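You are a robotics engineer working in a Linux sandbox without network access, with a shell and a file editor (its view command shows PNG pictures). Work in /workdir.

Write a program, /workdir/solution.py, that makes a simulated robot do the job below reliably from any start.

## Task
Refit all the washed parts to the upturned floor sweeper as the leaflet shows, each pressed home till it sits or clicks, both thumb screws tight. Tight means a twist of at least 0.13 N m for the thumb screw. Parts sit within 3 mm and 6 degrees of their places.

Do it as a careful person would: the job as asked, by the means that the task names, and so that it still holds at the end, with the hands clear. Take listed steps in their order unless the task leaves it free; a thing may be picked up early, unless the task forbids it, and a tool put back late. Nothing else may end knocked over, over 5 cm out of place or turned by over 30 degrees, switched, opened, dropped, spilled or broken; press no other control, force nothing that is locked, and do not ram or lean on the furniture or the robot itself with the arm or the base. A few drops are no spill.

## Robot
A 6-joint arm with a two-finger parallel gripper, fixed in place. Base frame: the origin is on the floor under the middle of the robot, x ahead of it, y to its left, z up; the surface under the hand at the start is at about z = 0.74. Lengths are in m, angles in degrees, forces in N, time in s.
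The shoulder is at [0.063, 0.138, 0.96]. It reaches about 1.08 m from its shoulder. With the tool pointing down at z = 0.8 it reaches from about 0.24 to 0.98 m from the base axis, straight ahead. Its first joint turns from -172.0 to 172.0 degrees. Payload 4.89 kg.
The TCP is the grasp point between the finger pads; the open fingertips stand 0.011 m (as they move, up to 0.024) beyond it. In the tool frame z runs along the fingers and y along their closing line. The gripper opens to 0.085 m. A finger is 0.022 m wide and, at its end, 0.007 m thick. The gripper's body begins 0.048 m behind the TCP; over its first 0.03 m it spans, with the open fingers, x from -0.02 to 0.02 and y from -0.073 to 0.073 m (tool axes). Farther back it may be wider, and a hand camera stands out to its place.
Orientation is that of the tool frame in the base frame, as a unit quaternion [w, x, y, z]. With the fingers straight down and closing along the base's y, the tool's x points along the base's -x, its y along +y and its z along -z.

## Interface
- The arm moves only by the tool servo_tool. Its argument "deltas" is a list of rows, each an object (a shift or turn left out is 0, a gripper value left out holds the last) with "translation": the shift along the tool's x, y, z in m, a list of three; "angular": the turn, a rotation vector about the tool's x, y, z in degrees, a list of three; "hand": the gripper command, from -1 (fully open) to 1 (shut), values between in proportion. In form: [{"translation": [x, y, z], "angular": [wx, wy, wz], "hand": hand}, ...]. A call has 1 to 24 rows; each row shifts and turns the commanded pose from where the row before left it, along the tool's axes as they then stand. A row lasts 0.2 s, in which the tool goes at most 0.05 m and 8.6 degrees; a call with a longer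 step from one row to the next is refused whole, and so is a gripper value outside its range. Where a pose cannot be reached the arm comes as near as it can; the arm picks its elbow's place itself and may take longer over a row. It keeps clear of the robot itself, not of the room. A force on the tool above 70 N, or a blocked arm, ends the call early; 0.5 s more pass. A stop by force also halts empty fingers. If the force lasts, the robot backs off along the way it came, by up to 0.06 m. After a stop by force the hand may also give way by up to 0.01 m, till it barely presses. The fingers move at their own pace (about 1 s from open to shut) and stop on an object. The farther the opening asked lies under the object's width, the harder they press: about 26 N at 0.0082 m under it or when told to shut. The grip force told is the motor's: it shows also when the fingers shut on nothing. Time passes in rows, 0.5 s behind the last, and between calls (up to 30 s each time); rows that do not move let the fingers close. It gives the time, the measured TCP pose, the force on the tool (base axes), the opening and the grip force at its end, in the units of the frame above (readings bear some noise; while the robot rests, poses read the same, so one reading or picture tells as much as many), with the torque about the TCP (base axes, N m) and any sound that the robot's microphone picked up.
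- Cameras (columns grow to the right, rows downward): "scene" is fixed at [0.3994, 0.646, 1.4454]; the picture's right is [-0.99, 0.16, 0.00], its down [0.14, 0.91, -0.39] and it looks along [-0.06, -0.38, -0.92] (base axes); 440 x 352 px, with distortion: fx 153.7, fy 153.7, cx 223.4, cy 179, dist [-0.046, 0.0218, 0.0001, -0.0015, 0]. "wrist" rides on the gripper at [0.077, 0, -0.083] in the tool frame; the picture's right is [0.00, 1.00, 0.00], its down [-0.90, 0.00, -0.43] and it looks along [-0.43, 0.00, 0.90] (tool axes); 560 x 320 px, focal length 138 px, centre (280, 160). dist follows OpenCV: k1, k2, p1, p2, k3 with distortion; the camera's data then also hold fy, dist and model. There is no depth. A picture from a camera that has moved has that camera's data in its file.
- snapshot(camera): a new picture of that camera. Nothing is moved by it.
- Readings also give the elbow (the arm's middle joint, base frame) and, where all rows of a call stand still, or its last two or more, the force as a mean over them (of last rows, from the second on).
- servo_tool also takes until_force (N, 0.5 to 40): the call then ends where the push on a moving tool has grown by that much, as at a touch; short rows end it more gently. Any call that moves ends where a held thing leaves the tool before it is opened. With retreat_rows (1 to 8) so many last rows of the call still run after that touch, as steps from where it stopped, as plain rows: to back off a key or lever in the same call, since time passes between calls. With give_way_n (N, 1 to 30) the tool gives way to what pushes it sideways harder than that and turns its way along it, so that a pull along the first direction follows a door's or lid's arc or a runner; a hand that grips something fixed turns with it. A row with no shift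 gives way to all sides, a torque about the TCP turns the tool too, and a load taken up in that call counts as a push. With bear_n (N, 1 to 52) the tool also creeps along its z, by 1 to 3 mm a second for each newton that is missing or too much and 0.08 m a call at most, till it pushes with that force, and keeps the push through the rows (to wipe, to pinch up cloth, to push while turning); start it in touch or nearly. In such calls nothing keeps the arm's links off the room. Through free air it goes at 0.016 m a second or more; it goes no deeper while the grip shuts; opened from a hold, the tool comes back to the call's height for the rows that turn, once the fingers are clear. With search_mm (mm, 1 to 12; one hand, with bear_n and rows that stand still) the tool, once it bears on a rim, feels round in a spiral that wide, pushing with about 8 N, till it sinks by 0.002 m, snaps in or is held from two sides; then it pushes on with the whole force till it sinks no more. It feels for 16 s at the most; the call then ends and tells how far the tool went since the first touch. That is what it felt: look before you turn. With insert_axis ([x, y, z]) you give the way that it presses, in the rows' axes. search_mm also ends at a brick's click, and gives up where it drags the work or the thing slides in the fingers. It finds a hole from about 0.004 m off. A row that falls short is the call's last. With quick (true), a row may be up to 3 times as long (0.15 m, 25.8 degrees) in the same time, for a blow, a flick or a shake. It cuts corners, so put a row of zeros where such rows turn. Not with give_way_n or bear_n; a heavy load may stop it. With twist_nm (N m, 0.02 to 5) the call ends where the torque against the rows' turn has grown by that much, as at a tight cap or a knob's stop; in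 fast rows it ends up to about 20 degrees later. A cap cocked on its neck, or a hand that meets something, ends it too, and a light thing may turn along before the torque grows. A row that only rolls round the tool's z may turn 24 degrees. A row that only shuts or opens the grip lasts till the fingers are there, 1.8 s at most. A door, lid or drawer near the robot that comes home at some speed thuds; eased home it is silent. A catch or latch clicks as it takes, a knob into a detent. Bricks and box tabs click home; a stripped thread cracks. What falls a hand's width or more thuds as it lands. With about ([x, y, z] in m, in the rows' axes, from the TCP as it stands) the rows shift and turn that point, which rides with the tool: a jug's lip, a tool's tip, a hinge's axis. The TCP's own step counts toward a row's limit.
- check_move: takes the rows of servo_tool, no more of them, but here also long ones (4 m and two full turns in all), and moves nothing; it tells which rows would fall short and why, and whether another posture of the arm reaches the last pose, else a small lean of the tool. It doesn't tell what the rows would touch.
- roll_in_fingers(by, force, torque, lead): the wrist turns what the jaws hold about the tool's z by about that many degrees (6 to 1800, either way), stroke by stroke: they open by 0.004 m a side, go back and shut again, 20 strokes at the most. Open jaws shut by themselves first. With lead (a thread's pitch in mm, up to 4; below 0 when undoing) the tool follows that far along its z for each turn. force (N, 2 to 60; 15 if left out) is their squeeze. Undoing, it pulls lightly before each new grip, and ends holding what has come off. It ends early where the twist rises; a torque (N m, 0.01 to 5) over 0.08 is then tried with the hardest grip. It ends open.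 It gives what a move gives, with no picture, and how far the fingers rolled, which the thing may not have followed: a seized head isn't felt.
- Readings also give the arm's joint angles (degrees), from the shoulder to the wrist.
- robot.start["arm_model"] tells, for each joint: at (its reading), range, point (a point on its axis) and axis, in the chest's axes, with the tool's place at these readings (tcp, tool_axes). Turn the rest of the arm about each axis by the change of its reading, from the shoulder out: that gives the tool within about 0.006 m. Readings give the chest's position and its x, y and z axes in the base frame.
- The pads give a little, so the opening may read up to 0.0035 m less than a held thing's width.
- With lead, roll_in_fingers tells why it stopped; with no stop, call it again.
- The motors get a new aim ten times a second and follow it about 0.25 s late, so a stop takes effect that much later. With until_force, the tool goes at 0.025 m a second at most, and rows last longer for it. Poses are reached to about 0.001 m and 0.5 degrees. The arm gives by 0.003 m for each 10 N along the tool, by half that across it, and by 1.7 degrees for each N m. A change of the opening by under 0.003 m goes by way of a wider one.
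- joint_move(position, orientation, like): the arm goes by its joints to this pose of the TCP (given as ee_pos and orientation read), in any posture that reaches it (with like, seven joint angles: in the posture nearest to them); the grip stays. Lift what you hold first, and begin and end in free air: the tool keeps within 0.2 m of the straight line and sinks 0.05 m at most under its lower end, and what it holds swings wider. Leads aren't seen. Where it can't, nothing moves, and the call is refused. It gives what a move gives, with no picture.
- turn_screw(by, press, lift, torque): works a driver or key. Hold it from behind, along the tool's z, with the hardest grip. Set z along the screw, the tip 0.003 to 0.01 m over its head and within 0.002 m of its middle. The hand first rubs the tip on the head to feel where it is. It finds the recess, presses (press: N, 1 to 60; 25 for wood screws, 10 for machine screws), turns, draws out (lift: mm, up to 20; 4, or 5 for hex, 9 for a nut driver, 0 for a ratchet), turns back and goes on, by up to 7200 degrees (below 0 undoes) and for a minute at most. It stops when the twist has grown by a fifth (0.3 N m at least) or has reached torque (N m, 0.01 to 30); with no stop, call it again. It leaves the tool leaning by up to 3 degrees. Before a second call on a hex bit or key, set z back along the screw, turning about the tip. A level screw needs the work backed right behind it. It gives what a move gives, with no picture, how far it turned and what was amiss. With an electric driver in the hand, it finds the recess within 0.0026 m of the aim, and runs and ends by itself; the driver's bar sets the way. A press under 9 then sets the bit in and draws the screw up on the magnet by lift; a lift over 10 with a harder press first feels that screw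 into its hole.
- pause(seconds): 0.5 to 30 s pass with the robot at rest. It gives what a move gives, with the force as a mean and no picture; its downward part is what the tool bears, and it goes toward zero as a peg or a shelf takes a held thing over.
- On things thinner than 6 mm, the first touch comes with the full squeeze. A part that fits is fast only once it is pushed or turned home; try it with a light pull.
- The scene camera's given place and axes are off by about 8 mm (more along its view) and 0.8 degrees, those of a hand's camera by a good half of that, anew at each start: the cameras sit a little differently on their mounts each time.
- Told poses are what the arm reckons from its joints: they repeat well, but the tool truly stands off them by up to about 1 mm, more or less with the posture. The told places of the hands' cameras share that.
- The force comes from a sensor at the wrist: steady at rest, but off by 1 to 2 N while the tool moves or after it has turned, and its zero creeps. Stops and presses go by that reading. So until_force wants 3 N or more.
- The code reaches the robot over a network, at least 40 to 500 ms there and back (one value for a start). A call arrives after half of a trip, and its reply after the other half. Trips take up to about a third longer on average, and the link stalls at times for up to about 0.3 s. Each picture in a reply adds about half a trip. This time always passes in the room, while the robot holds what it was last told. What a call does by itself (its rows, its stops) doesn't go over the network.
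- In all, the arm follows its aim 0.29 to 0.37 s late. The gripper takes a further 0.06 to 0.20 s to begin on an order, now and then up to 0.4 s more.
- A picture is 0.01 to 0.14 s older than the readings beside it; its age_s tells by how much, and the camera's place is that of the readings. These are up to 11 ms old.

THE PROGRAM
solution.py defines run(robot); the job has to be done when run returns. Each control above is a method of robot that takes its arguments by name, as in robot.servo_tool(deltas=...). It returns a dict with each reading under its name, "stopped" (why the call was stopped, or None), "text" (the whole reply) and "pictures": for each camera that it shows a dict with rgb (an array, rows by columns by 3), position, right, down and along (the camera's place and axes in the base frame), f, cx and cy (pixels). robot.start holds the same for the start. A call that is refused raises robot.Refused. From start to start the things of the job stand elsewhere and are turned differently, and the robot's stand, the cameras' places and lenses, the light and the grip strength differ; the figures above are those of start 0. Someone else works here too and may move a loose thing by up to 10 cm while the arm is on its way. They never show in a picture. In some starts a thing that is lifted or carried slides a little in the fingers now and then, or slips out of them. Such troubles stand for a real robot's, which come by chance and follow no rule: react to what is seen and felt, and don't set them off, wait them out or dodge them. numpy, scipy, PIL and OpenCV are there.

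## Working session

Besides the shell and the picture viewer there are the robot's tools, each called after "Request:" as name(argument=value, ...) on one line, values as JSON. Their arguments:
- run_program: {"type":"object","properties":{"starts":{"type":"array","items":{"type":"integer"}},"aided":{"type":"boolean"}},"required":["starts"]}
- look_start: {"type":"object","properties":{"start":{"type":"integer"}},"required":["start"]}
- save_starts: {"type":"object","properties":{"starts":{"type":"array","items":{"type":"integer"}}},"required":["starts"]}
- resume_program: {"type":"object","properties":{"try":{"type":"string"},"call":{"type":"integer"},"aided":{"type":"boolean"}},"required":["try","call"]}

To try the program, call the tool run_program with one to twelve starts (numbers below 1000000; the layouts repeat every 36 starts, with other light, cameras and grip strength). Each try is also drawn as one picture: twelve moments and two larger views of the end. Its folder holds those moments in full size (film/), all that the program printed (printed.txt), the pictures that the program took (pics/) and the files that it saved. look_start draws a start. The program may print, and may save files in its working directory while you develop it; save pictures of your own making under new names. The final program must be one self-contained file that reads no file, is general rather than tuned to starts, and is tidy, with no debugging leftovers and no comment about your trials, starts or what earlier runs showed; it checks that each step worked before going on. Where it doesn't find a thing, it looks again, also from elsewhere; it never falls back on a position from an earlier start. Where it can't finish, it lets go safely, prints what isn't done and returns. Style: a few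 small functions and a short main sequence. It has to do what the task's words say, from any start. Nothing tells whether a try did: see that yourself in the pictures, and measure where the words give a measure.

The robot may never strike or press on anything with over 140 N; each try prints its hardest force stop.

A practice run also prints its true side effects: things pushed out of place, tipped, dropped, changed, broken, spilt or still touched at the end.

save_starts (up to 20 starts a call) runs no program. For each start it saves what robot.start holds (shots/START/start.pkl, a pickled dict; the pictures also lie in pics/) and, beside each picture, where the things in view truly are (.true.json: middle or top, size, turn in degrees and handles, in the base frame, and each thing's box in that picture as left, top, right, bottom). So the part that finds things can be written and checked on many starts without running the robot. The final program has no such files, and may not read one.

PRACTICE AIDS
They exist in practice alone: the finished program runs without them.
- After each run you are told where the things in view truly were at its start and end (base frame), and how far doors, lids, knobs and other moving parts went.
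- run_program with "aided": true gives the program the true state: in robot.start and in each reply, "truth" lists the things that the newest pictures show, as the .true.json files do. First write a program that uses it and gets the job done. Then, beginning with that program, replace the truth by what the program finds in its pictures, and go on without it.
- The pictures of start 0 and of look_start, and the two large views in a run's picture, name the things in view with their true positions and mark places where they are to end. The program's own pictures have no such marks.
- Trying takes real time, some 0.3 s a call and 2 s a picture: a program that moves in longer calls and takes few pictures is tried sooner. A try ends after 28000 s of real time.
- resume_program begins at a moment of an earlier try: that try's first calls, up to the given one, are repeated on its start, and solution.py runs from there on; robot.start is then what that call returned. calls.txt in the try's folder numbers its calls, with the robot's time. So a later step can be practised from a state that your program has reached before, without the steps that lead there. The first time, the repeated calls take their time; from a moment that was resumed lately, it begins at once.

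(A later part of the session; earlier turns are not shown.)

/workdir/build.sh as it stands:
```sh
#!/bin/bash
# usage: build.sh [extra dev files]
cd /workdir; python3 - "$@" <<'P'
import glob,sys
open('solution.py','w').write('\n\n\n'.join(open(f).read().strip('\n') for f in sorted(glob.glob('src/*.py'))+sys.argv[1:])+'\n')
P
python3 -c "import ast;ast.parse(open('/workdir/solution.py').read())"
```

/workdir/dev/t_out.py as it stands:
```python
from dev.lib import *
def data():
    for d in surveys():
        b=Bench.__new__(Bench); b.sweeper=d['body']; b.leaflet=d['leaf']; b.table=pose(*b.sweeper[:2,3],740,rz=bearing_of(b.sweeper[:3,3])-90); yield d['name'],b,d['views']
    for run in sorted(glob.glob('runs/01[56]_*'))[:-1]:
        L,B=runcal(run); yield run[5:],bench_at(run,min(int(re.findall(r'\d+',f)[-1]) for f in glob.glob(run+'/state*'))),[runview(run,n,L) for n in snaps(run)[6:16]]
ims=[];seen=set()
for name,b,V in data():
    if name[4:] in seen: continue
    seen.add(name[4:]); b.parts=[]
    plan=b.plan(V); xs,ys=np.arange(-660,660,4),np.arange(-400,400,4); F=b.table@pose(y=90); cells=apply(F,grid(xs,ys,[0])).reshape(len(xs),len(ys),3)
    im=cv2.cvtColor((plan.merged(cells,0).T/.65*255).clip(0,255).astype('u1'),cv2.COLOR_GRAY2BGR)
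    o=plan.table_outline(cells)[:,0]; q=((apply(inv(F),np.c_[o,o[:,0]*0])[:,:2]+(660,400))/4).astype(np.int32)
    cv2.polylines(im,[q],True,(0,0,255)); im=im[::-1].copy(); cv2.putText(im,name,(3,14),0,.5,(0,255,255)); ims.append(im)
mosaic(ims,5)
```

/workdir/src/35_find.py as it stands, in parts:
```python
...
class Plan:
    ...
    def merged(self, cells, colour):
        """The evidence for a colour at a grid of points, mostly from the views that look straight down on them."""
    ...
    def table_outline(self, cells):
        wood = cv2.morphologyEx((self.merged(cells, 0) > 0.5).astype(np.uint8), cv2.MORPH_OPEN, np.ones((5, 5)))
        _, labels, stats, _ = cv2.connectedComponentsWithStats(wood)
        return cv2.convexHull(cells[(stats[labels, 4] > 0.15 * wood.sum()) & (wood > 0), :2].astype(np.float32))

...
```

View /workdir/tmp/a.png

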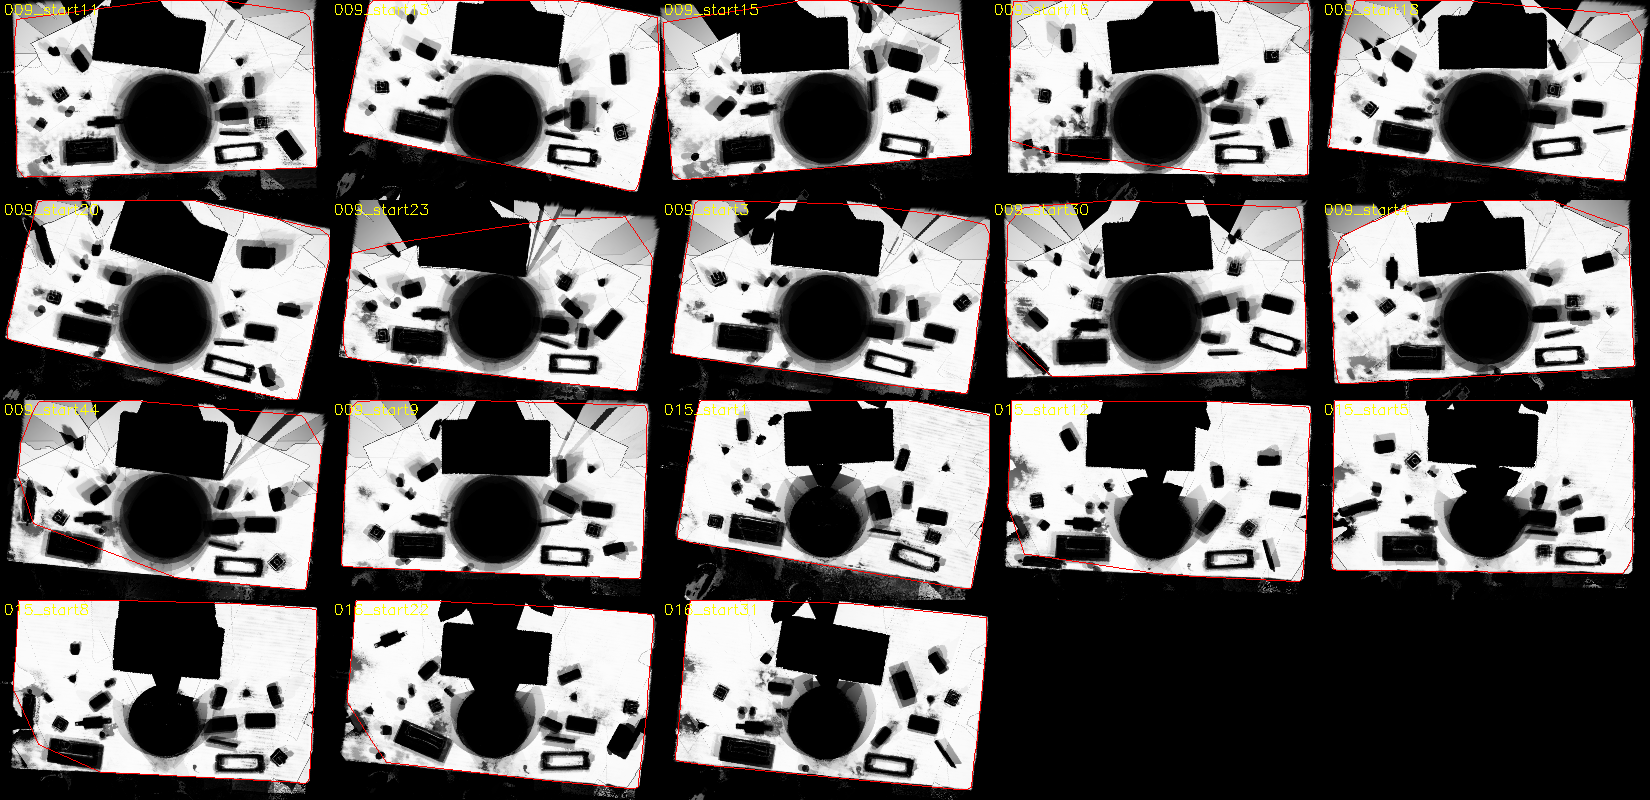

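```bash
cd /workdir && python3 - <<'E'
from dev.sub import *
sub('35_find.py',"(self.merged(cells, 0) > 0.5)","(self.merged(cells, 0) > 0.42)")
sub('35_find.py',"return cv2.convexHull(cells[(stats[labels, 4] > 0.15 * wood.sum()) & (wood > 0), :2].astype(np.float32))","return cv2.boxPoints(cv2.minAreaRect(cells[(stats[labels, 4] > 0.1 * wood.sum()) & (wood > 0), :2].astype(np.float32)))")
sub('/workdir/dev/t_out.py',"(cells)[:,0]","(cells)")
E
./py dev/t_out.py; bash build.sh dev/log.py
```

```text
(no output)
```

View /workdir/tmp/a.png

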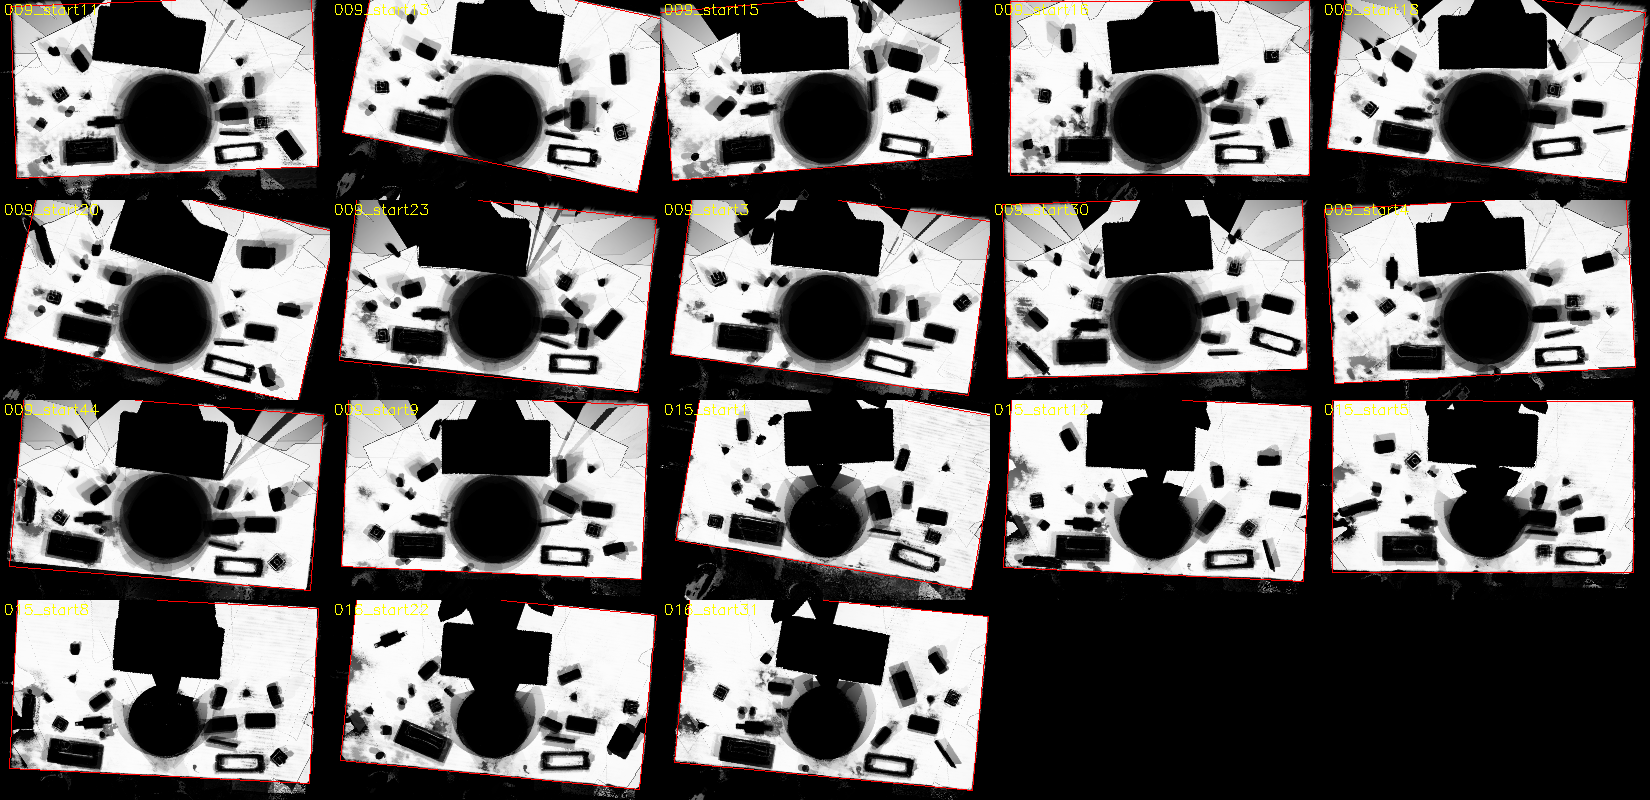

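Request:
run_program(starts=[1,5,7,8,19,23,24,28], aided=true)

```text
start 1: the program ran to its end; ended at 1011 s after 408 calls; force stops 0; side effects: none; picture: runs/017_start1/film.png
truly, at the start (base frame, m): floor sweeper body middle [0.394, 0.401, 0.776], turned -43.0 degrees; roller bearing middle [0.447, 0.856, 0.754], turned 102.0 degrees; roller bearing middle [0.364, 0.823, 0.754], turned 119.0 degrees; brush roller middle [0.16, 0.556, 0.762], turned -45.0 degrees; battery pack middle [0.329, 0.889, 0.758], turned -120.0 degrees; battery cover middle [0.228, 0.605, 0.747], turned -51.0 degrees; pleated filter middle [0.709, 0.109, 0.757], turned 124.0 degrees; pleated filter middle [0.038, 0.662, 0.757], turned -46.0 degrees; wheel unit middle [0.724, 0.3, 0.769], turned -42.0 degrees; corner brush middle [0.228, 0.864, 0.751], turned -46.0 degrees; thumb screw middle [0.238, 0.74, 0.756], turned -120.0 degrees; wheel unit middle [0.789, 0.423, 0.769], turned -54.0 degrees; corner brush middle [0.898, 0.302, 0.751], turned -103.0 degrees; thumb screw middle [0.262, 0.656, 0.756], turned -117.0 degrees; roller guard middle [0.601, 0.083, 0.753], turned 127.0 degrees; wiper strip middle [0.567, 0.231, 0.753], turned -44.0 degrees
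truly, at the end (base frame, m): floor sweeper body middle [0.396, 0.404, 0.776], turned -44.0 degrees; brush roller middle [0.408, 0.415, 0.79], turned 135.0 degrees; battery cover middle [0.353, 0.359, 0.809], turned 136.0 degrees; wheel unit middle [0.323, 0.498, 0.804], turned -44.0 degrees; corner brush middle [0.257, 0.382, 0.813], turned -43.0 degrees; thumb screw middle [0.398, 0.315, 0.813], turned -69.0 degrees; wheel unit middle [0.492, 0.332, 0.804], turned -45.0 degrees; corner brush middle [0.377, 0.264, 0.813], turned -43.0 degrees; thumb screw middle [0.307, 0.404, 0.813], turned 13.0 degrees; roller guard middle [0.407, 0.415, 0.807], turned 135.0 degrees; wiper strip middle [0.44, 0.449, 0.807], turned -45.0 degrees; front caster middle [0.311, 0.317, 0.811], turned 136.0 degrees; dust cup middle [0.468, 0.476, 0.792], turned 136.0 degrees; dust cup lid middle [0.468, 0.476, 0.817], turned -44.0 degrees; roller holder middle [0.148, 0.544, 0.753], turned -46.0 degrees; leaflet middle [0.634, 0.647, 0.873], turned -33.0 degrees
All parts are fitted and both screws are tight.

start 5: the program ran to its end; ended at 1027 s after 411 calls; force stops 0; side effects: none; picture: runs/017_start5/film.png
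truly, at the start (base frame, m): floor sweeper body middle [0.44, 0.401, 0.776], turned -45.0 degrees; roller bearing middle [0.325, 0.8, 0.754], turned 34.0 degrees; roller bearing middle [0.417, 0.698, 0.754], turned -178.0 degrees; brush roller middle [0.123, 0.789, 0.757], turned -28.0 degrees; battery pack middle [0.36, 0.892, 0.758], turned 144.0 degrees; battery cover middle [0.248, 0.592, 0.747], turned -48.0 degrees; pleated filter middle [0.525, 0.158, 0.757], turned -44.0 degrees; pleated filter middle [0.402, 0.78, 0.757], turned 178.0 degrees; wheel unit middle [0.733, 0.216, 0.769], turned -116.0 degrees; corner brush middle [0.277, 0.683, 0.751], turned -62.0 degrees; thumb screw middle [0.203, 0.435, 0.756], turned -91.0 degrees; wheel unit middle [0.676, 0.322, 0.769], turned -61.0 degrees; corner brush middle [0.774, 0.291, 0.751], turned -79.0 degrees; thumb screw middle [0.178, 0.523, 0.76], turned -140.0 degrees; roller guard middle [0.612, 0.044, 0.753], turned 133.0 degrees; wiper strip middle [0.573, 0.212, 0.753], turned -50.0 degrees
truly, at the end (base frame, m): floor sweeper body middle [0.438, 0.402, 0.776], turned -46.0 degrees; brush roller middle [0.451, 0.413, 0.79], turned 134.0 degrees; battery cover middle [0.393, 0.359, 0.809], turned 134.0 degrees; wheel unit middle [0.532, 0.329, 0.804], turned -46.0 degrees; corner brush middle [0.299, 0.383, 0.813], turned -46.0 degrees; thumb screw middle [0.349, 0.405, 0.813], turned 31.0 degrees; wheel unit middle [0.367, 0.498, 0.804], turned -46.0 degrees; corner brush middle [0.416, 0.263, 0.813], turned -45.0 degrees; thumb screw middle [0.439, 0.313, 0.813], turned -134.0 degrees; roller guard middle [0.45, 0.413, 0.808], turned 134.0 degrees; wiper strip middle [0.484, 0.446, 0.807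], turned -45.0 degrees; front caster middle [0.352, 0.318, 0.811], turned -46.0 degrees; dust cup middle [0.511, 0.474, 0.792], turned -46.0 degrees; dust cup lid middle [0.511, 0.474, 0.817], turned 135.0 degrees; leaflet middle [0.664, 0.649, 0.873], turned -48.0 degrees; roller holder middle [0.151, 0.547, 0.753], turned -45.0 degrees
All parts are fitted and both screws are tight.

start 7: the program ran to its end; ended at 953 s after 407 calls; force stops 0; side effects: none; picture: runs/017_start7/film.png
truly, at the start (base frame, m): floor sweeper body middle [0.504, 0.484, 0.776], turned -39.0 degrees; roller bearing middle [0.332, 0.751, 0.754], turned 139.0 degrees; roller bearing middle [0.424, 0.784, 0.754], turned 109.0 degrees; brush roller middle [0.235, 0.622, 0.762], turned -46.0 degrees; battery pack middle [0.375, 0.827, 0.758], turned -169.0 degrees; battery cover middle [0.394, 0.664, 0.747], turned 46.0 degrees; pleated filter middle [0.915, 0.364, 0.757], turned 140.0 degrees; pleated filter middle [0.124, 0.745, 0.757], turned 103.0 degrees; wheel unit middle [0.731, 0.24, 0.769], turned 138.0 degrees; corner brush middle [0.295, 0.699, 0.751], turned -49.0 degrees; thumb screw middle [0.395, 0.962, 0.756], turned 137.0 degrees; wheel unit middle [0.736, 0.397, 0.769], turned -38.0 degrees; corner brush middle [0.81, 0.316, 0.751], turned -24.0 degrees; thumb screw middle [0.196, 0.869, 0.756], turned 122.0 degrees; roller guard middle [0.634, 0.188, 0.753], turned -52.0 degrees; wiper strip middle [0.788, 0.153, 0.753], turned 45.0 degrees
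truly, at the end (base frame, m): floor sweeper body middle [0.503, 0.486, 0.776], turned -39.0 degrees; brush roller middle [0.513, 0.499, 0.79], turned 141.0 degrees; battery cover middle [0.463, 0.439, 0.809], turned -39.0 degrees; wheel unit middle [0.422, 0.574, 0.804], turned 141.0 degrees; corner brush middle [0.367, 0.452, 0.813], turned -37.0 degrees; thumb screw middle [0.513, 0.398, 0.813], turned 72.0 degrees; wheel unit middle [0.604, 0.424, 0.804], turned -39.0 degrees; corner brush middle [0.496, 0.346, 0.813], turned -40.0 degrees; thumb screw middle [0.414, 0.479, 0.813], turned 140.0 degrees; roller guard middle [0.514, 0.499, 0.808], turned -40.0 degrees; wiper strip middle [0.543, 0.535, 0.807], turned -40.0 degrees; front caster middle [0.426, 0.393, 0.811], turned -39.0 degrees; dust cup middle [0.568, 0.565, 0.792], turned -39.0 degrees; dust cup lid middle [0.568, 0.565, 0.817], turned -39.0 degrees; leaflet middle [0.726, 0.701, 0.873], turned -54.0 degrees; roller holder middle [0.222, 0.61, 0.753], turned -46.0 degrees
All parts are fitted and both screws are tight.

start 8: the program ran to its end; ended at 686 s after 251 calls; force stops 0; side effects: none; picture: runs/017_start8/film.png
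truly, at the start (base frame, m): floor sweeper body middle [0.486, 0.522, 0.776], turned -44.0 degrees; roller bearing middle [0.203, 0.902, 0.754], turned 174.0 degrees; roller bearing middle [0.418, 0.788, 0.754], turned -99.0 degrees; brush roller middle [0.112, 0.909, 0.757], turned 45.0 degrees; battery pack middle [0.343, 0.763, 0.758], turned 174.0 degrees; battery cover middle [0.27, 0.715, 0.747], turned -37.0 degrees; pleated filter middle [0.728, 0.118, 0.757], turned -176.0 degrees; pleated filter middle [0.171, 0.797, 0.757], turned -73.0 degrees; wheel unit middle [0.875, 0.308, 0.769], turned 156.0 degrees; corner brush middle [0.323, 0.888, 0.751], turned -21.0 degrees; thumb screw middle [0.142, 0.722, 0.76], turned 17.0 degrees; wheel unit middle [0.718, 0.443, 0.769], turned -58.0 degrees; corner brush middle [0.805, 0.38, 0.751], turned 26.0 degrees; thumb screw middle [0.27, 0.651, 0.752], turned 51.0 degrees; roller guard middle [0.597, 0.201, 0.753], turned -42.0 degrees; wiper strip middle [0.602, 0.305, 0.753], turned -53.0 degrees
truly, at the end (base frame, m): floor sweeper body middle [0.486, 0.522, 0.776], turned -44.0 degrees; brush roller middle [0.498, 0.534, 0.79], turned -44.0 degrees; battery pack middle [0.343, 0.763, 0.758], turned 174.0 degrees; battery cover middle [0.27, 0.715, 0.747], turned -37.0 degrees; pleated filter middle [0.728, 0.118, 0.757], turned -176.0 degrees; pleated filter middle [0.171, 0.797, 0.757], turned -73.0 degrees; wheel unit middle [0.875, 0.308, 0.769], turned 156.0 degrees; corner brush middle [0.323, 0.888, 0.751], turned -21.0 degrees; thumb screw middle [0.142, 0.722, 0.76], turned 17.0 degrees; wheel unit middle [0.718, 0.443, 0.769], turned -58.0 degrees; thumb screw middle [0.27, 0.651, 0.752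], turned 51.0 degrees; roller guard middle [0.497, 0.534, 0.807], turned -44.0 degrees; wiper strip middle [0.625, 0.231, 0.745], turned -39.0 degrees; front caster middle [0.409, 0.97, 0.761], turned -48.0 degrees; dust cup middle [0.652, 0.357, 0.762], turned -36.0 degrees; dust cup lid middle [0.77, 0.272, 0.746], turned -41.0 degrees
wiper: stopped in row 8: the held thing left the tool; the commanded pose is now the measured one
wiper: stopped in row 9: the held thing left the tool; the commanded pose is now the measured one
Stopped: the wiper could not be fitted. Not fitted: wiper, cup, battery, filter, filter, lid, cover, screw, screw, caster, wheel, wheel, brush, brush

start 19: the program ran to its end; ended at 1017 s after 412 calls; force stops 0; side effects: none; picture: runs/017_start19/film.png
truly, at the start (base frame, m): floor sweeper body middle [0.359, 0.485, 0.776], turned -47.0 degrees; roller bearing middle [0.277, 0.889, 0.754], turned 169.0 degrees; roller bearing middle [0.285, 0.766, 0.754], turned -159.0 degrees; brush roller middle [0.092, 0.603, 0.762], turned -44.0 degrees; battery pack middle [0.16, 0.912, 0.758], turned -116.0 degrees; battery cover middle [0.131, 0.661, 0.747], turned -45.0 degrees; pleated filter middle [0.859, 0.392, 0.757], turned 85.0 degrees; pleated filter middle [0.057, 0.829, 0.757], turned -49.0 degrees; wheel unit middle [0.613, 0.403, 0.769], turned -93.0 degrees; corner brush middle [-0.031, 0.761, 0.751], turned -102.0 degrees; thumb screw middle [0.204, 0.704, 0.756], turned -161.0 degrees; wheel unit middle [0.752, 0.437, 0.769], turned -8.0 degrees; corner brush middle [0.791, 0.291, 0.751], turned -159.0 degrees; thumb screw middle [0.225, 0.649, 0.756], turned -59.0 degrees; roller guard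 middle [0.51, 0.141, 0.753], turned -48.0 degrees; wiper strip middle [0.528, 0.26, 0.753], turned -45.0 degrees
truly, at the end (base frame, m): floor sweeper body middle [0.355, 0.486, 0.776], turned -47.0 degrees; brush roller middle [0.367, 0.498, 0.79], turned -47.0 degrees; battery cover middle [0.312, 0.444, 0.809], turned -47.0 degrees; wheel unit middle [0.286, 0.583, 0.804], turned -47.0 degrees; corner brush middle [0.219, 0.481, 0.813], turned -170.0 degrees; thumb screw middle [0.354, 0.397, 0.813], turned 174.0 degrees; wheel unit middle [0.448, 0.412, 0.804], turned -47.0 degrees; corner brush middle [0.331, 0.348, 0.813], turned -46.0 degrees; thumb screw middle [0.266, 0.49, 0.813], turned -29.0 degrees; roller guard middle [0.367, 0.497, 0.808], turned 133.0 degrees; wiper strip middle [0.401, 0.53, 0.807], turned 133.0 degrees; front caster middle [0.267, 0.403, 0.811], turned 134.0 degrees; dust cup middle [0.43, 0.557, 0.792], turned -47.0 degrees; dust cup lid middle [0.43, 0.557, 0.817], turned -46.0 degrees; leaflet middle [0.513, 0.743, 0.873], turned -43.0 degrees; roller holder middle [0.08, 0.59, 0.753], turned -44.0 degrees
All parts are fitted and both screws are tight.

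start 23: the program ran to its end; ended at 1023 s after 430 calls; force stops 0; side effects: none; picture: runs/017_start23/film.png
truly, at the start (base frame, m): floor sweeper body middle [0.475, 0.526, 0.776], turned -44.0 degrees; roller bearing middle [0.438, 0.754, 0.754], turned -1.0 degrees; roller bearing middle [0.187, 0.945, 0.754], turned 175.0 degrees; brush roller middle [0.199, 0.666, 0.762], turned -45.0 degrees; battery pack middle [0.29, 0.822, 0.758], turned 157.0 degrees; battery cover middle [0.291, 0.711, 0.747], turned -37.0 degrees; pleated filter middle [0.787, 0.472, 0.757], turned 23.0 degrees; pleated filter middle [0.091, 0.761, 0.757], turned 57.0 degrees; wheel unit middle [0.711, 0.259, 0.769], turned 134.0 degrees; corner brush middle [0.343, 0.98, 0.751], turned 99.0 degrees; thumb screw middle [0.12, 0.614, 0.756], turned 118.0 degrees; wheel unit middle [0.747, 0.372, 0.769], turned -169.0 degrees; roller guard middle [0.613, 0.202, 0.753], turned -41.0 degrees; wiper strip middle [0.607, 0.315, 0.753], turned -56.0 degrees; front caster middle [0.126, 0.872, 0.761], turned 23.0 degrees; dust cup middle [0.648, 0.365, 0.762], turned -45.0 degrees
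truly, at the end (base frame, m): floor sweeper body middle [0.465, 0.525, 0.776], turned -44.0 degrees; brush roller middle [0.477, 0.536, 0.79], turned 136.0 degrees; battery cover middle [0.422, 0.48, 0.809], turned -44.0 degrees; wheel unit middle [0.392, 0.618, 0.804], turned 135.0 degrees; corner brush middle [0.45, 0.397, 0.813], turned -165.0 degrees; thumb screw middle [0.376, 0.525, 0.813], turned 119.0 degrees; wheel unit middle [0.561, 0.454, 0.804], turned 135.0 degrees; corner brush middle [0.338, 0.506, 0.813], turned 75.0 degrees; thumb screw middle [0.468, 0.436, 0.813], turned -144.0 degrees; roller guard middle [0.476, 0.536, 0.808], turned -44.0 degrees; wiper strip middle [0.509, 0.57, 0.807], turned -44.0 degrees; front caster middle [0.381, 0.438, 0.811], turned -44.0 degrees; dust cup middle [0.536, 0.598, 0.792], turned -45.0 degrees; dust cup lid middle [0.536, 0.598, 0.817], turned -45.0 degrees; leaflet middle [0.602, 0.809, 0.873], turned -46.0 degrees; roller holder middle [0.187, 0.655, 0.753], turned -45.0 degrees
cover: something is in the way of the fingers
All parts are fitted and both screws are tight.

start 24: the program ran to its end; ended at 1236 s after 481 calls; force stops 0; side effects: none; picture: runs/017_start24/film.png
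truly, at the start (base frame, m): floor sweeper body middle [0.532, 0.472, 0.776], turned -43.0 degrees; roller bearing middle [0.384, 0.352, 0.754], turned -141.0 degrees; roller bearing middle [0.52, 0.909, 0.754], turned 28.0 degrees; brush roller middle [0.27, 0.595, 0.762], turned -45.0 degrees; battery pack middle [0.414, 0.7, 0.758], turned -21.0 degrees; battery cover middle [0.151, 0.766, 0.747], turned 53.0 degrees; pleated filter middle [0.86, 0.095, 0.757], turned 3.0 degrees; pleated filter middle [0.267, 0.7, 0.757], turned 53.0 degrees; wheel unit middle [0.835, 0.322, 0.769], turned -44.0 degrees; corner brush middle [0.289, 0.91, 0.751], turned 24.0 degrees; thumb screw middle [0.232, 0.864, 0.756], turned -61.0 degrees; wheel unit middle [0.725, 0.395, 0.769], turned -50.0 degrees; corner brush middle [0.987, 0.267, 0.751], turned 103.0 degrees; thumb screw middle [0.132, 0.596, 0.756], turned 151.0 degrees; roller guard middle [0.664, 0.123, 0.753], turned -43.0 degrees; wiper strip middle [0.917, 0.307, 0.753], turned -122.0 degrees
truly, at the end (base frame, m): floor sweeper body middle [0.53, 0.471, 0.776], turned -44.0 degrees; brush roller middle [0.541, 0.482, 0.79], turned 136.0 degrees; battery cover middle [0.487, 0.426, 0.809], turned -43.0 degrees; wheel unit middle [0.626, 0.401, 0.804], turned -44.0 degrees; corner brush middle [0.391, 0.448, 0.813], turned -47.0 degrees; thumb screw middle [0.533, 0.382, 0.813], turned 2.0 degrees; wheel unit middle [0.455, 0.564, 0.804], turned -44.0 degrees; corner brush middle [0.524, 0.335, 0.813], turned 77.0 degrees; thumb screw middle [0.441, 0.47, 0.813], turned -106.0 degrees; roller guard middle [0.541, 0.483, 0.808], turned -44.0 degrees; wiper strip middle [0.573, 0.517, 0.807], turned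 137.0 degrees; front caster middle [0.446, 0.384, 0.811], turned -44.0 degrees; dust cup middle [0.6, 0.545, 0.792], turned -44.0 degrees; dust cup lid middle [0.6, 0.545, 0.817], turned 137.0 degrees; leaflet middle [0.712, 0.683, 0.873], turned -47.0 degrees; roller holder middle [0.259, 0.585, 0.753], turned -46.0 degrees
screw: it stands -14 mm proud
All parts are fitted and both screws are tight.

start 28: the program ran to its end; ended at 1187 s after 440 calls; force stops 0; side effects: none; picture: runs/017_start28/film.png
truly, at the start (base frame, m): floor sweeper body middle [0.548, 0.412, 0.776], turned -43.0 degrees; roller bearing middle [0.505, 0.719, 0.754], turned 168.0 degrees; roller bearing middle [0.627, 0.822, 0.754], turned 15.0 degrees; brush roller middle [0.309, 0.563, 0.762], turned -45.0 degrees; battery pack middle [0.163, 0.724, 0.758], turned 40.0 degrees; battery cover middle [0.353, 0.619, 0.747], turned -44.0 degrees; pleated filter middle [0.871, 0.124, 0.757], turned -65.0 degrees; pleated filter middle [0.405, 0.783, 0.757], turned 17.0 degrees; wheel unit middle [0.97, 0.318, 0.769], turned 57.0 degrees; corner brush middle [0.565, 0.776, 0.751], turned -175.0 degrees; thumb screw middle [0.29, 0.447, 0.756], turned 116.0 degrees; wheel unit middle [0.773, 0.333, 0.769], turned 46.0 degrees; corner brush middle [1.013, 0.141, 0.751], turned 113.0 degrees; thumb screw middle [0.536, 0.663, 0.756], turned -163.0 degrees; roller guard middle [0.673, 0.129, 0.753], turned -38.0 degrees; wiper strip middle [0.69, 0.212, 0.753], turned -46.0 degrees
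truly, at the end (base frame, m): floor sweeper body middle [0.546, 0.415, 0.776], turned -44.0 degrees; brush roller middle [0.558, 0.426, 0.79], turned 136.0 degrees; battery cover middle [0.502, 0.37, 0.809], turned 136.0 degrees; wheel unit middle [0.642, 0.345, 0.804], turned -44.0 degrees; corner brush middle [0.411, 0.404, 0.813], turned -167.0 degrees; thumb screw middle [0.457, 0.415, 0.813], turned 169.0 degrees; wheel unit middle [0.472, 0.509, 0.804], turned 136.0 degrees; corner brush middle [0.528, 0.276, 0.813], turned -44.0 degrees; thumb screw middle [0.549, 0.326, 0.813], turned -141.0 degrees; roller guard middle [0.557, 0.427, 0.807], turned -44.0 degrees; wiper strip middle [0.59, 0.46, 0.807], turned -44.0 degrees; front caster middle [0.462, 0.328, 0.811], turned 136.0 degrees; dust cup middle [0.617, 0.488, 0.792], turned -44.0 degrees; dust cup lid middle [0.617, 0.489, 0.818], turned 136.0 degrees; roller holder middle [0.297, 0.552, 0.753], turned -44.0 degrees; leaflet middle [0.816, 0.62, 0.873], turned -43.0 degrees
All parts are fitted and both screws are tight.
```

```bash
cd /workdir; ./lg runs/017_start8 | grep -v "^ *#" | sed -n '/===== wiper/,$p' | cut -c1-170 | head -70
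```

```text
===== wiper [601.63 306.05 740. -0. 0. 127.28]
recheck wiper 1.2 [-0.55 -0.15 -0. 0. -0. 0.05] TRUE [-0.5 0.5 13.] yaw -0.3 tilt 0 foot -62
grip wiper 0.08 True [0. -0. 38.25 0. -0. 180.] [0. 63. -8. 0. 0. 180.]
in hand 0.41 -0.45
TROUBLE stopped in row 8: the held thing left the tool; the commanded pose is now the measured one
recheck cup 0.84 [-0.59 3.77 -0. -0. 0. -0.64] TRUE [-0.3 -2.8 22.] yaw 0.6 tilt 0 foot -62
recheck wiper 0.76 [-19.21 59.16 7.9 0.91 140.74 111.47] TRUE [44.2 -0.2 11.9] yaw 0.7 tilt 103 foot -66
found 1 wiper 1.59 [557.91 272.49 747.9 52.62 109.02 86.34] TRUE [-0.4 0.1 12.9] yaw 0.5 tilt 103 foot -66
===== wiper [557.91 272.49 747.9 52.62 109.02 86.34]
recheck wiper 1.57 [-0.07 0.01 0.03 -0. -0.1 0.02] TRUE [-0.3 0. 12.9] yaw 0.6 tilt 103 foot -66
grip wiper 700.23 False [0. 18.84 13. 0. 127.28 127.28] [605.93 213.01 747.9 47.1 113.71 90.06]
in hand 0.31 4.55
===== wiper [605.77 213.2 747.9 47.23 113.6 89.97]
recheck wiper 1.5 [0.08 0.16 0.68 0. 0.02 -0.01] TRUE [-0.4 -0.1 12.4] yaw 0.1 tilt 103 foot -66
grip wiper 798.79 False [0. 18.84 13. 0. 127.28 127.28] [605.93 213.01 747.9 47.1 113.71 90.06]
in hand -0.07 4.0
===== wiper [606.04 212.9 747.9 46.99 113.8 90.13]
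recheck wiper 1.52 [0.05 0.15 0.63 0. -0.3 0.07] TRUE [0.1 -0. 12.5] yaw 0.2 tilt 103 foot -66
grip wiper 898.79 False [0. 18.84 13. 0. 127.28 127.28] [605.93 213.01 747.9 47.1 113.71 90.06]
in hand -0.54 4.15
===== wiper [606.27 212.78 747.9 46.97 113.81 90.14]
recheck wiper 1.49 [0.07 0.07 0.31 -0. -0.06 0.01] TRUE [0.3 0. 12.7] yaw -0.1 tilt 103 foot -66
grip wiper 998.74 False [0. 18.84 13. 0. 127.28 127.28] [605.93 213.01 747.9 47.1 113.71 90.06]
in hand -0.14 4.08
===== wiper [605.94 212.62 747.9 47.21 113.62 89.99]
recheck wiper 1.45 [0.04 0.12 0.53 -0. -0.06 0.02] TRUE [0.2 0. 12.8] yaw 0.2 tilt 103 foot -66
grip wiper 1098.75 False [0. 18.84 13. 0. 127.28 127.28] [605.93 213.01 747.9 47.1 113.71 90.06]
in hand 0.11 4.49
===== wiper [605.98 213.01 747.9 47.28 113.56 89.94]
recheck wiper 1.59 [-0.09 0.28 1.21 0. -0.53 0.12] TRUE [-0.5 -0. 12.5] yaw 0.7 tilt 103 foot -66
grip wiper 1198.81 False [0. 18.84 13. 0. 127.28 127.28] [605.93 213.01 747.9 47.1 113.71 90.06]
in hand 0.41 4.63
===== wiper [605.91 213.46 747.9 47.31 113.54 89.92]
recheck wiper 1.43 [0.33 0.11 0.46 -0. 0.01 -0.] TRUE [0. 0.1 13.] yaw 0.2 tilt 103 foot -66
grip wiper 1298.76 False [0. 18.84 13. 0. 127.28 127.28] [605.93 213.01 747.9 47.1 113.71 90.06]
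in hand -0.13 4.29
===== wiper [605.72 212.43 747.9 47.11 113.7 90.05]
recheck wiper 1.48 [0.42 0.15 0.62 -0. -0.31 0.07] TRUE [-0.1 0.1 13.] yaw 0.3 tilt 103 foot -66
grip wiper 1398.76 False [0. 18.84 13. 0. 127.28 127.28] [605.93 213.01 747.9 47.1 113.71 90.06]
in hand -0.11 4.08
===== wiper [606.02 213.11 747.9 46.9 113.87 90.19]
recheck wiper 1.49 [0.24 0.08 0.35 0. -0.46 0.11] TRUE [-0.3 -0. 12.6] yaw 0.2 tilt 103 foot -66
grip wiper 1498.81 False [0. 18.84 13. 0. 127.28 127.28] [605.93 213.01 747.9 47.1 113.71 90.06]
in hand 0.15 4.23
TROUBLE stopped in row 9: the held thing left the tool; the commanded pose is now the measured one
recheck wiper 1.67 [0.79 8.95 38.02 0. -169.83 39.96] TRUE [0.6 0.1 13.3] yaw 0.5 tilt 103 foot -66
```

```bash
cd /workdir && ./trb 017_start24 1 45 12; echo; ./trb 017_start23 1 10 12; ./lg runs/017_start23 | grep -E "^(track|=====)" | cut -c1-60 | paste - - | head -30
```

```text
proud [0.22] 
===== screw [232.77 864.25 740. -0. 0. 4.68]
 #288 24 p [275.2 782.6 860.4] F [-1.4 -3.9 -3.2] w 84.8 
 #289 9 p [232.6 864.4 854.9] F [-1.9 -4.5 -3.6] w 84.8 
 #291 20 p [232.6 864.6 855.1] F [-0.9 -2.8 -1.9] w 84.8 
recheck screw 1.18 [-0.86 0.65 0. 0. -0. -0.55] TRUE [0.1 -0.8 16.] yaw -65.1 tilt 0 foot -62
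grip screw 0.01 True [-0. -0. 45.47 0. -0. 67.5] [64. -62. -9. 0. 0. 15.]
 #293 8 p [231.9 865.3 840.1] F [-1. -3.3 -2.2] w 34.4 
 #294 12 {uf6} p [231.9 865.3 785.7] F [0.2 0.3 0.5] w 34.7 
 #295 2 p [231.9 865.3 786.] F [0.2 -0.1 0.7] w 23.7 
in hand 0.49 0.53
 #296 4 p [232. 864.5 840.] F [0.2 0.4 -0.3] w 23.7 
 #297 24 p [536.6 382.1 887.9] F [0.3 1.4 0.3] w 23.7 
 #298 2 p [536.1 382. 866.] F [0.6 1.2 0.8] w 23.7 
hand [0.2 0.12 0.09 0.35 0.09 0.28 0.42 0.26 0.23 0.16]
slid [1.2 2.89 -2.2 7.27 -3.01 0.] TRUE [-0.6 -1.6 18.6] yaw -64.8 tilt 1 foot 18
track 0.5 [0.02 0.23 -0. 0. -0. -0.29]
 #300 3 p [538.5 383.6 868.3] F [-0.1 1.1 0.8] w 23.7 
hand [0.46 0.09 0.41 0.44 0.12 0.31 0.32 0.28 0.34 0.23]
slid [-0.03 -0.04 0.01 0. 0. -0.] TRUE [0.2 -1.2 18.8] yaw -65.0 tilt 8 foot 19
track 0.49 [-0.63 -0.01 0. 0. 0. 0.11]
 #302 2 p [538.1 384.6 857.2] F [0.3 0.9 0.5] w 23.7 
 #303 9 {uf5} p [538.5 384.4 847.3] F [0.4 0.2 0.9] w 23.7 STOP8 
 #304 4 {uf8} p [538.4 384.2 847.3] F [0.2 -0.1 0.8] w 23.7 STOP4 
end 1.5 off [0.34 0.33 6.83 -0.1 0.12 0.01]
 #305 2 p [538.4 384.3 847.2] F [0.4 0. -0.2] w 28.5 
 #306 3 p [538.2 384.3 892.4] F [-0.2 0. -0.1] w 28.5 
 #307 2 p [538.2 384.3 892.4] F [0.1 -0.4 -0.2] w 35.2 
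 #308 3 p [534.3 381.3 862.1] F [0.2 0.3 0.] w 35.2 
 #309 7 {uf6} p [534.9 381.5 844.] F [-0.1 0.3 0.2] w 35.2 
 #310 roll_ 0 {by: 300, force: 20, torque: 0.18, lead: 0.8} p [534.9 381.5 844.1] F [0. 0.1 0.] w 0.0 torque asked for {fingers rolled: 0.0, strokes: 0}
 #311 2 p [534.7 381.3 869.1] F [0. -0.1 -0.2] w 0.0 
 #312 2 p [534.7 381.3 869.] F [-0.1 0. -0.1] w 0.0 
 #313 3 p [534.7 381.5 867.9] F [-0.3 -0.3 -0.4] w 0.0 
 #314 7 {uf20} p [535. 381.6 838.8] F [0.1 0. 0.3] w 0.0 
 #315 2 p [534.8 381.5 868.2] F [-0.2 -0.1 -0.1] w 0.0 
proud [-13.68] 
 #316 2 p [534.8 381.5 866.9] F [0.2 0.1 -0.2] w 0.0 
 #317 7 {uf35} p [535. 381.6 838.] F [-0.3 -0.1 0.] w 0.0 
 #318 2 p [534.7 381.4 867.8] F [-0.1 0. 0.1] w 0.0 
proud [-14.48] 
TROUBLE it stands -14 mm proud
 #319 6 p [534.5 381.2 892.6] F [-0.5 0. -0.2] w 0.0 
 #320 13 p [554.9 372.4 930.1] F [-0.4 -1.5 -1.3] w 85.1 
 #322 15 p [526.4 375. 929.7] F [0.1 0.3 0.8] w 85.1 
 #324 15 p [530. 402.8 930.] F [0.9 2.3 2.1] w 85.1 
recheck screw 0.88 [13.64 9.82 21.42 -13.1 125.09 125.74] TRUE [0.3 6.3 21.6] yaw 24.6 tilt 164 foot -2
===== screw [551.35 383.75 813.8 15.92 112.78 109.74]
 #326 4 p [561.2 405.6 917.] F [0.4 2.3 2.2] w 85.1 
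 #328 18 p [561.3 405.7 917.4] F [-0.7 -0.7 0.] w 85.1 

===== cover [290.91 710.29 740. 0. -0. 142.67]
 #234 17 p [290.6 710.3 854.2] F [-4.4 -1.7 -1.] w 85.2 
 #236 20 p [290.4 710.3 854.4] F [-8.4 -2.7 -1.5] w 85.2 
recheck cover 1.48 [-0.15 0.05 0. 0. 0. 0.04] TRUE [0.5 -0.7 7.] yaw 0.3 tilt 0 foot -62
grip cover 0.13 True [-0. 0. 24.73 0. -0. 0.] [0. -62. 0. 0. 0. 0.]
 #238 6 p [291.3 710.7 819.4] F [-8.5 -2.8 -1.4] w 55.2 
 #239 12 {uf6} p [291.4 711.2 774.3] F [0.1 -0.3 1.3] w 55.6 STOP12 
TROUBLE something is in the way of the fingers
 #240 6 p [291.4 710.7 798.5] F [-0.1 -0.1 -0.4] w 55.2 
 #241 7 p [313.5 713.6 930.3] F [-0.1 0. -0.9] w 85.2 
 #243 15 p [287.9 701. 930.] F [2.9 0.7 0.4] w 85.2 
 #245 15 p [275.7 726. 929.7] F [6.9 1. 0.9] w 85.2 
recheck cover 1.35 [-5.52 -57.49 -0. -0. 0. 7.32] TRUE [-0.4 -0.8 7.] yaw -0.0 tilt 0 foot -62
===== cover [330.23 752.55 740. -0. 0. 150.03]
 #247 15 p [330.2 752.3 855.7] F [2.5 0.3 0.2] w 85.2 
 #249 20 p [330.3 752.2 854.9] F [8.2 2.2 1.3] w 85.2 
===== bearing [438.8 753.81 740. -0. -0. -1.12]	track 0.89 [0.42 0.07 0. -0. -0. -0.06]
===== bearing [186.11 944.14 740. 0. 0. -3.69]	===== bearing [362.76 747.18 740. 0. 0. -0.34]
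track 0.93 [-0.28 -0.22 -0. -0. 0. 0.06]	===== roller [198.88 665.64 762.15 0. -0. 135.46]
track 0.98 [0.08 0.06 0. -0. 0. -0.07]	===== guard [613.9 202.15 739.99 -0. -0. 139.28]
track 0.96 [0.01 0.21 0.01 -0. 0. 0.02]	===== wiper [606.59 314.48 740. -0. -0. 124.49]
track 0.85 [0.23 0.04 0.01 -0. 0. 0.04]	===== cup [647.63 364.71 740. 0. 0. 135.43]
track 0.79 [-0.07 -0.1 0. -0. -0. 0.]	===== battery [289.33 821.75 740. -0. -0. 157.17]
track 0.73 [-0.4 -0.12 -0.01 -0. 0. 0.]	===== filter [90.88 759.63 740. 0. 0. 56.19]
track 0.62 [0.23 -0.04 -0.01 -0. 0. -0.]	===== filter [786.86 472.16 740. 0. 0. 24.02]
track 0.55 [0.24 0.06 -0.01 -0. -0. -0.02]	===== lid [818.8 237.58 740. 0. 0. 10.1]
track 0.68 [-0.26 -0.39 0.01 -0. -0. -0.11]	===== cover [290.91 710.29 740. 0. -0. 142.67]
===== cover [330.23 752.55 740. -0. 0. 150.03]	track 0.65 [-0.35 0.18 -0.01 -0. -0. -0.01]
===== screw [119.69 612.65 740. -0. -0. 14.96]	track 0.68 [0.4 -0.06 -0. 0. 0. -0.]
===== screw [205.5 817.68 740. 0. 0. -8.98]	track 0.54 [-1.85 -2.24 0. 0. 0. -0.25]
===== caster [124.95 871.61 740. 0. 0. 22.84]	track 0.84 [-0.11 0.21 0. -0. -0. 0.1]
===== wheel [711.26 258.57 740. -0. 0. 134.57]	track 0.52 [0.13 0.09 -0. -0. 0. -0.02]
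===== wheel [747.59 371.58 740. 0. 0. 10.98]	track 0.42 [-4.61 -6.32 0. 0.01 -0.01 0.05]
track 0.49 [-0.04 0.18 0. 0. 0. -0.1]	===== brush [899.93 383.25 740. 0. 0. 102.8]
track 0.5 [0.04 -0.03 0. 0. 0. -0.12]	===== brush [334.67 977.12 740. -0. 0. 99.47]
===== brush [275.93 767.88 740. -0. 0. 120.11]	track 0.59 [0.43 0.13 0. -0. -0. 0.22]
```

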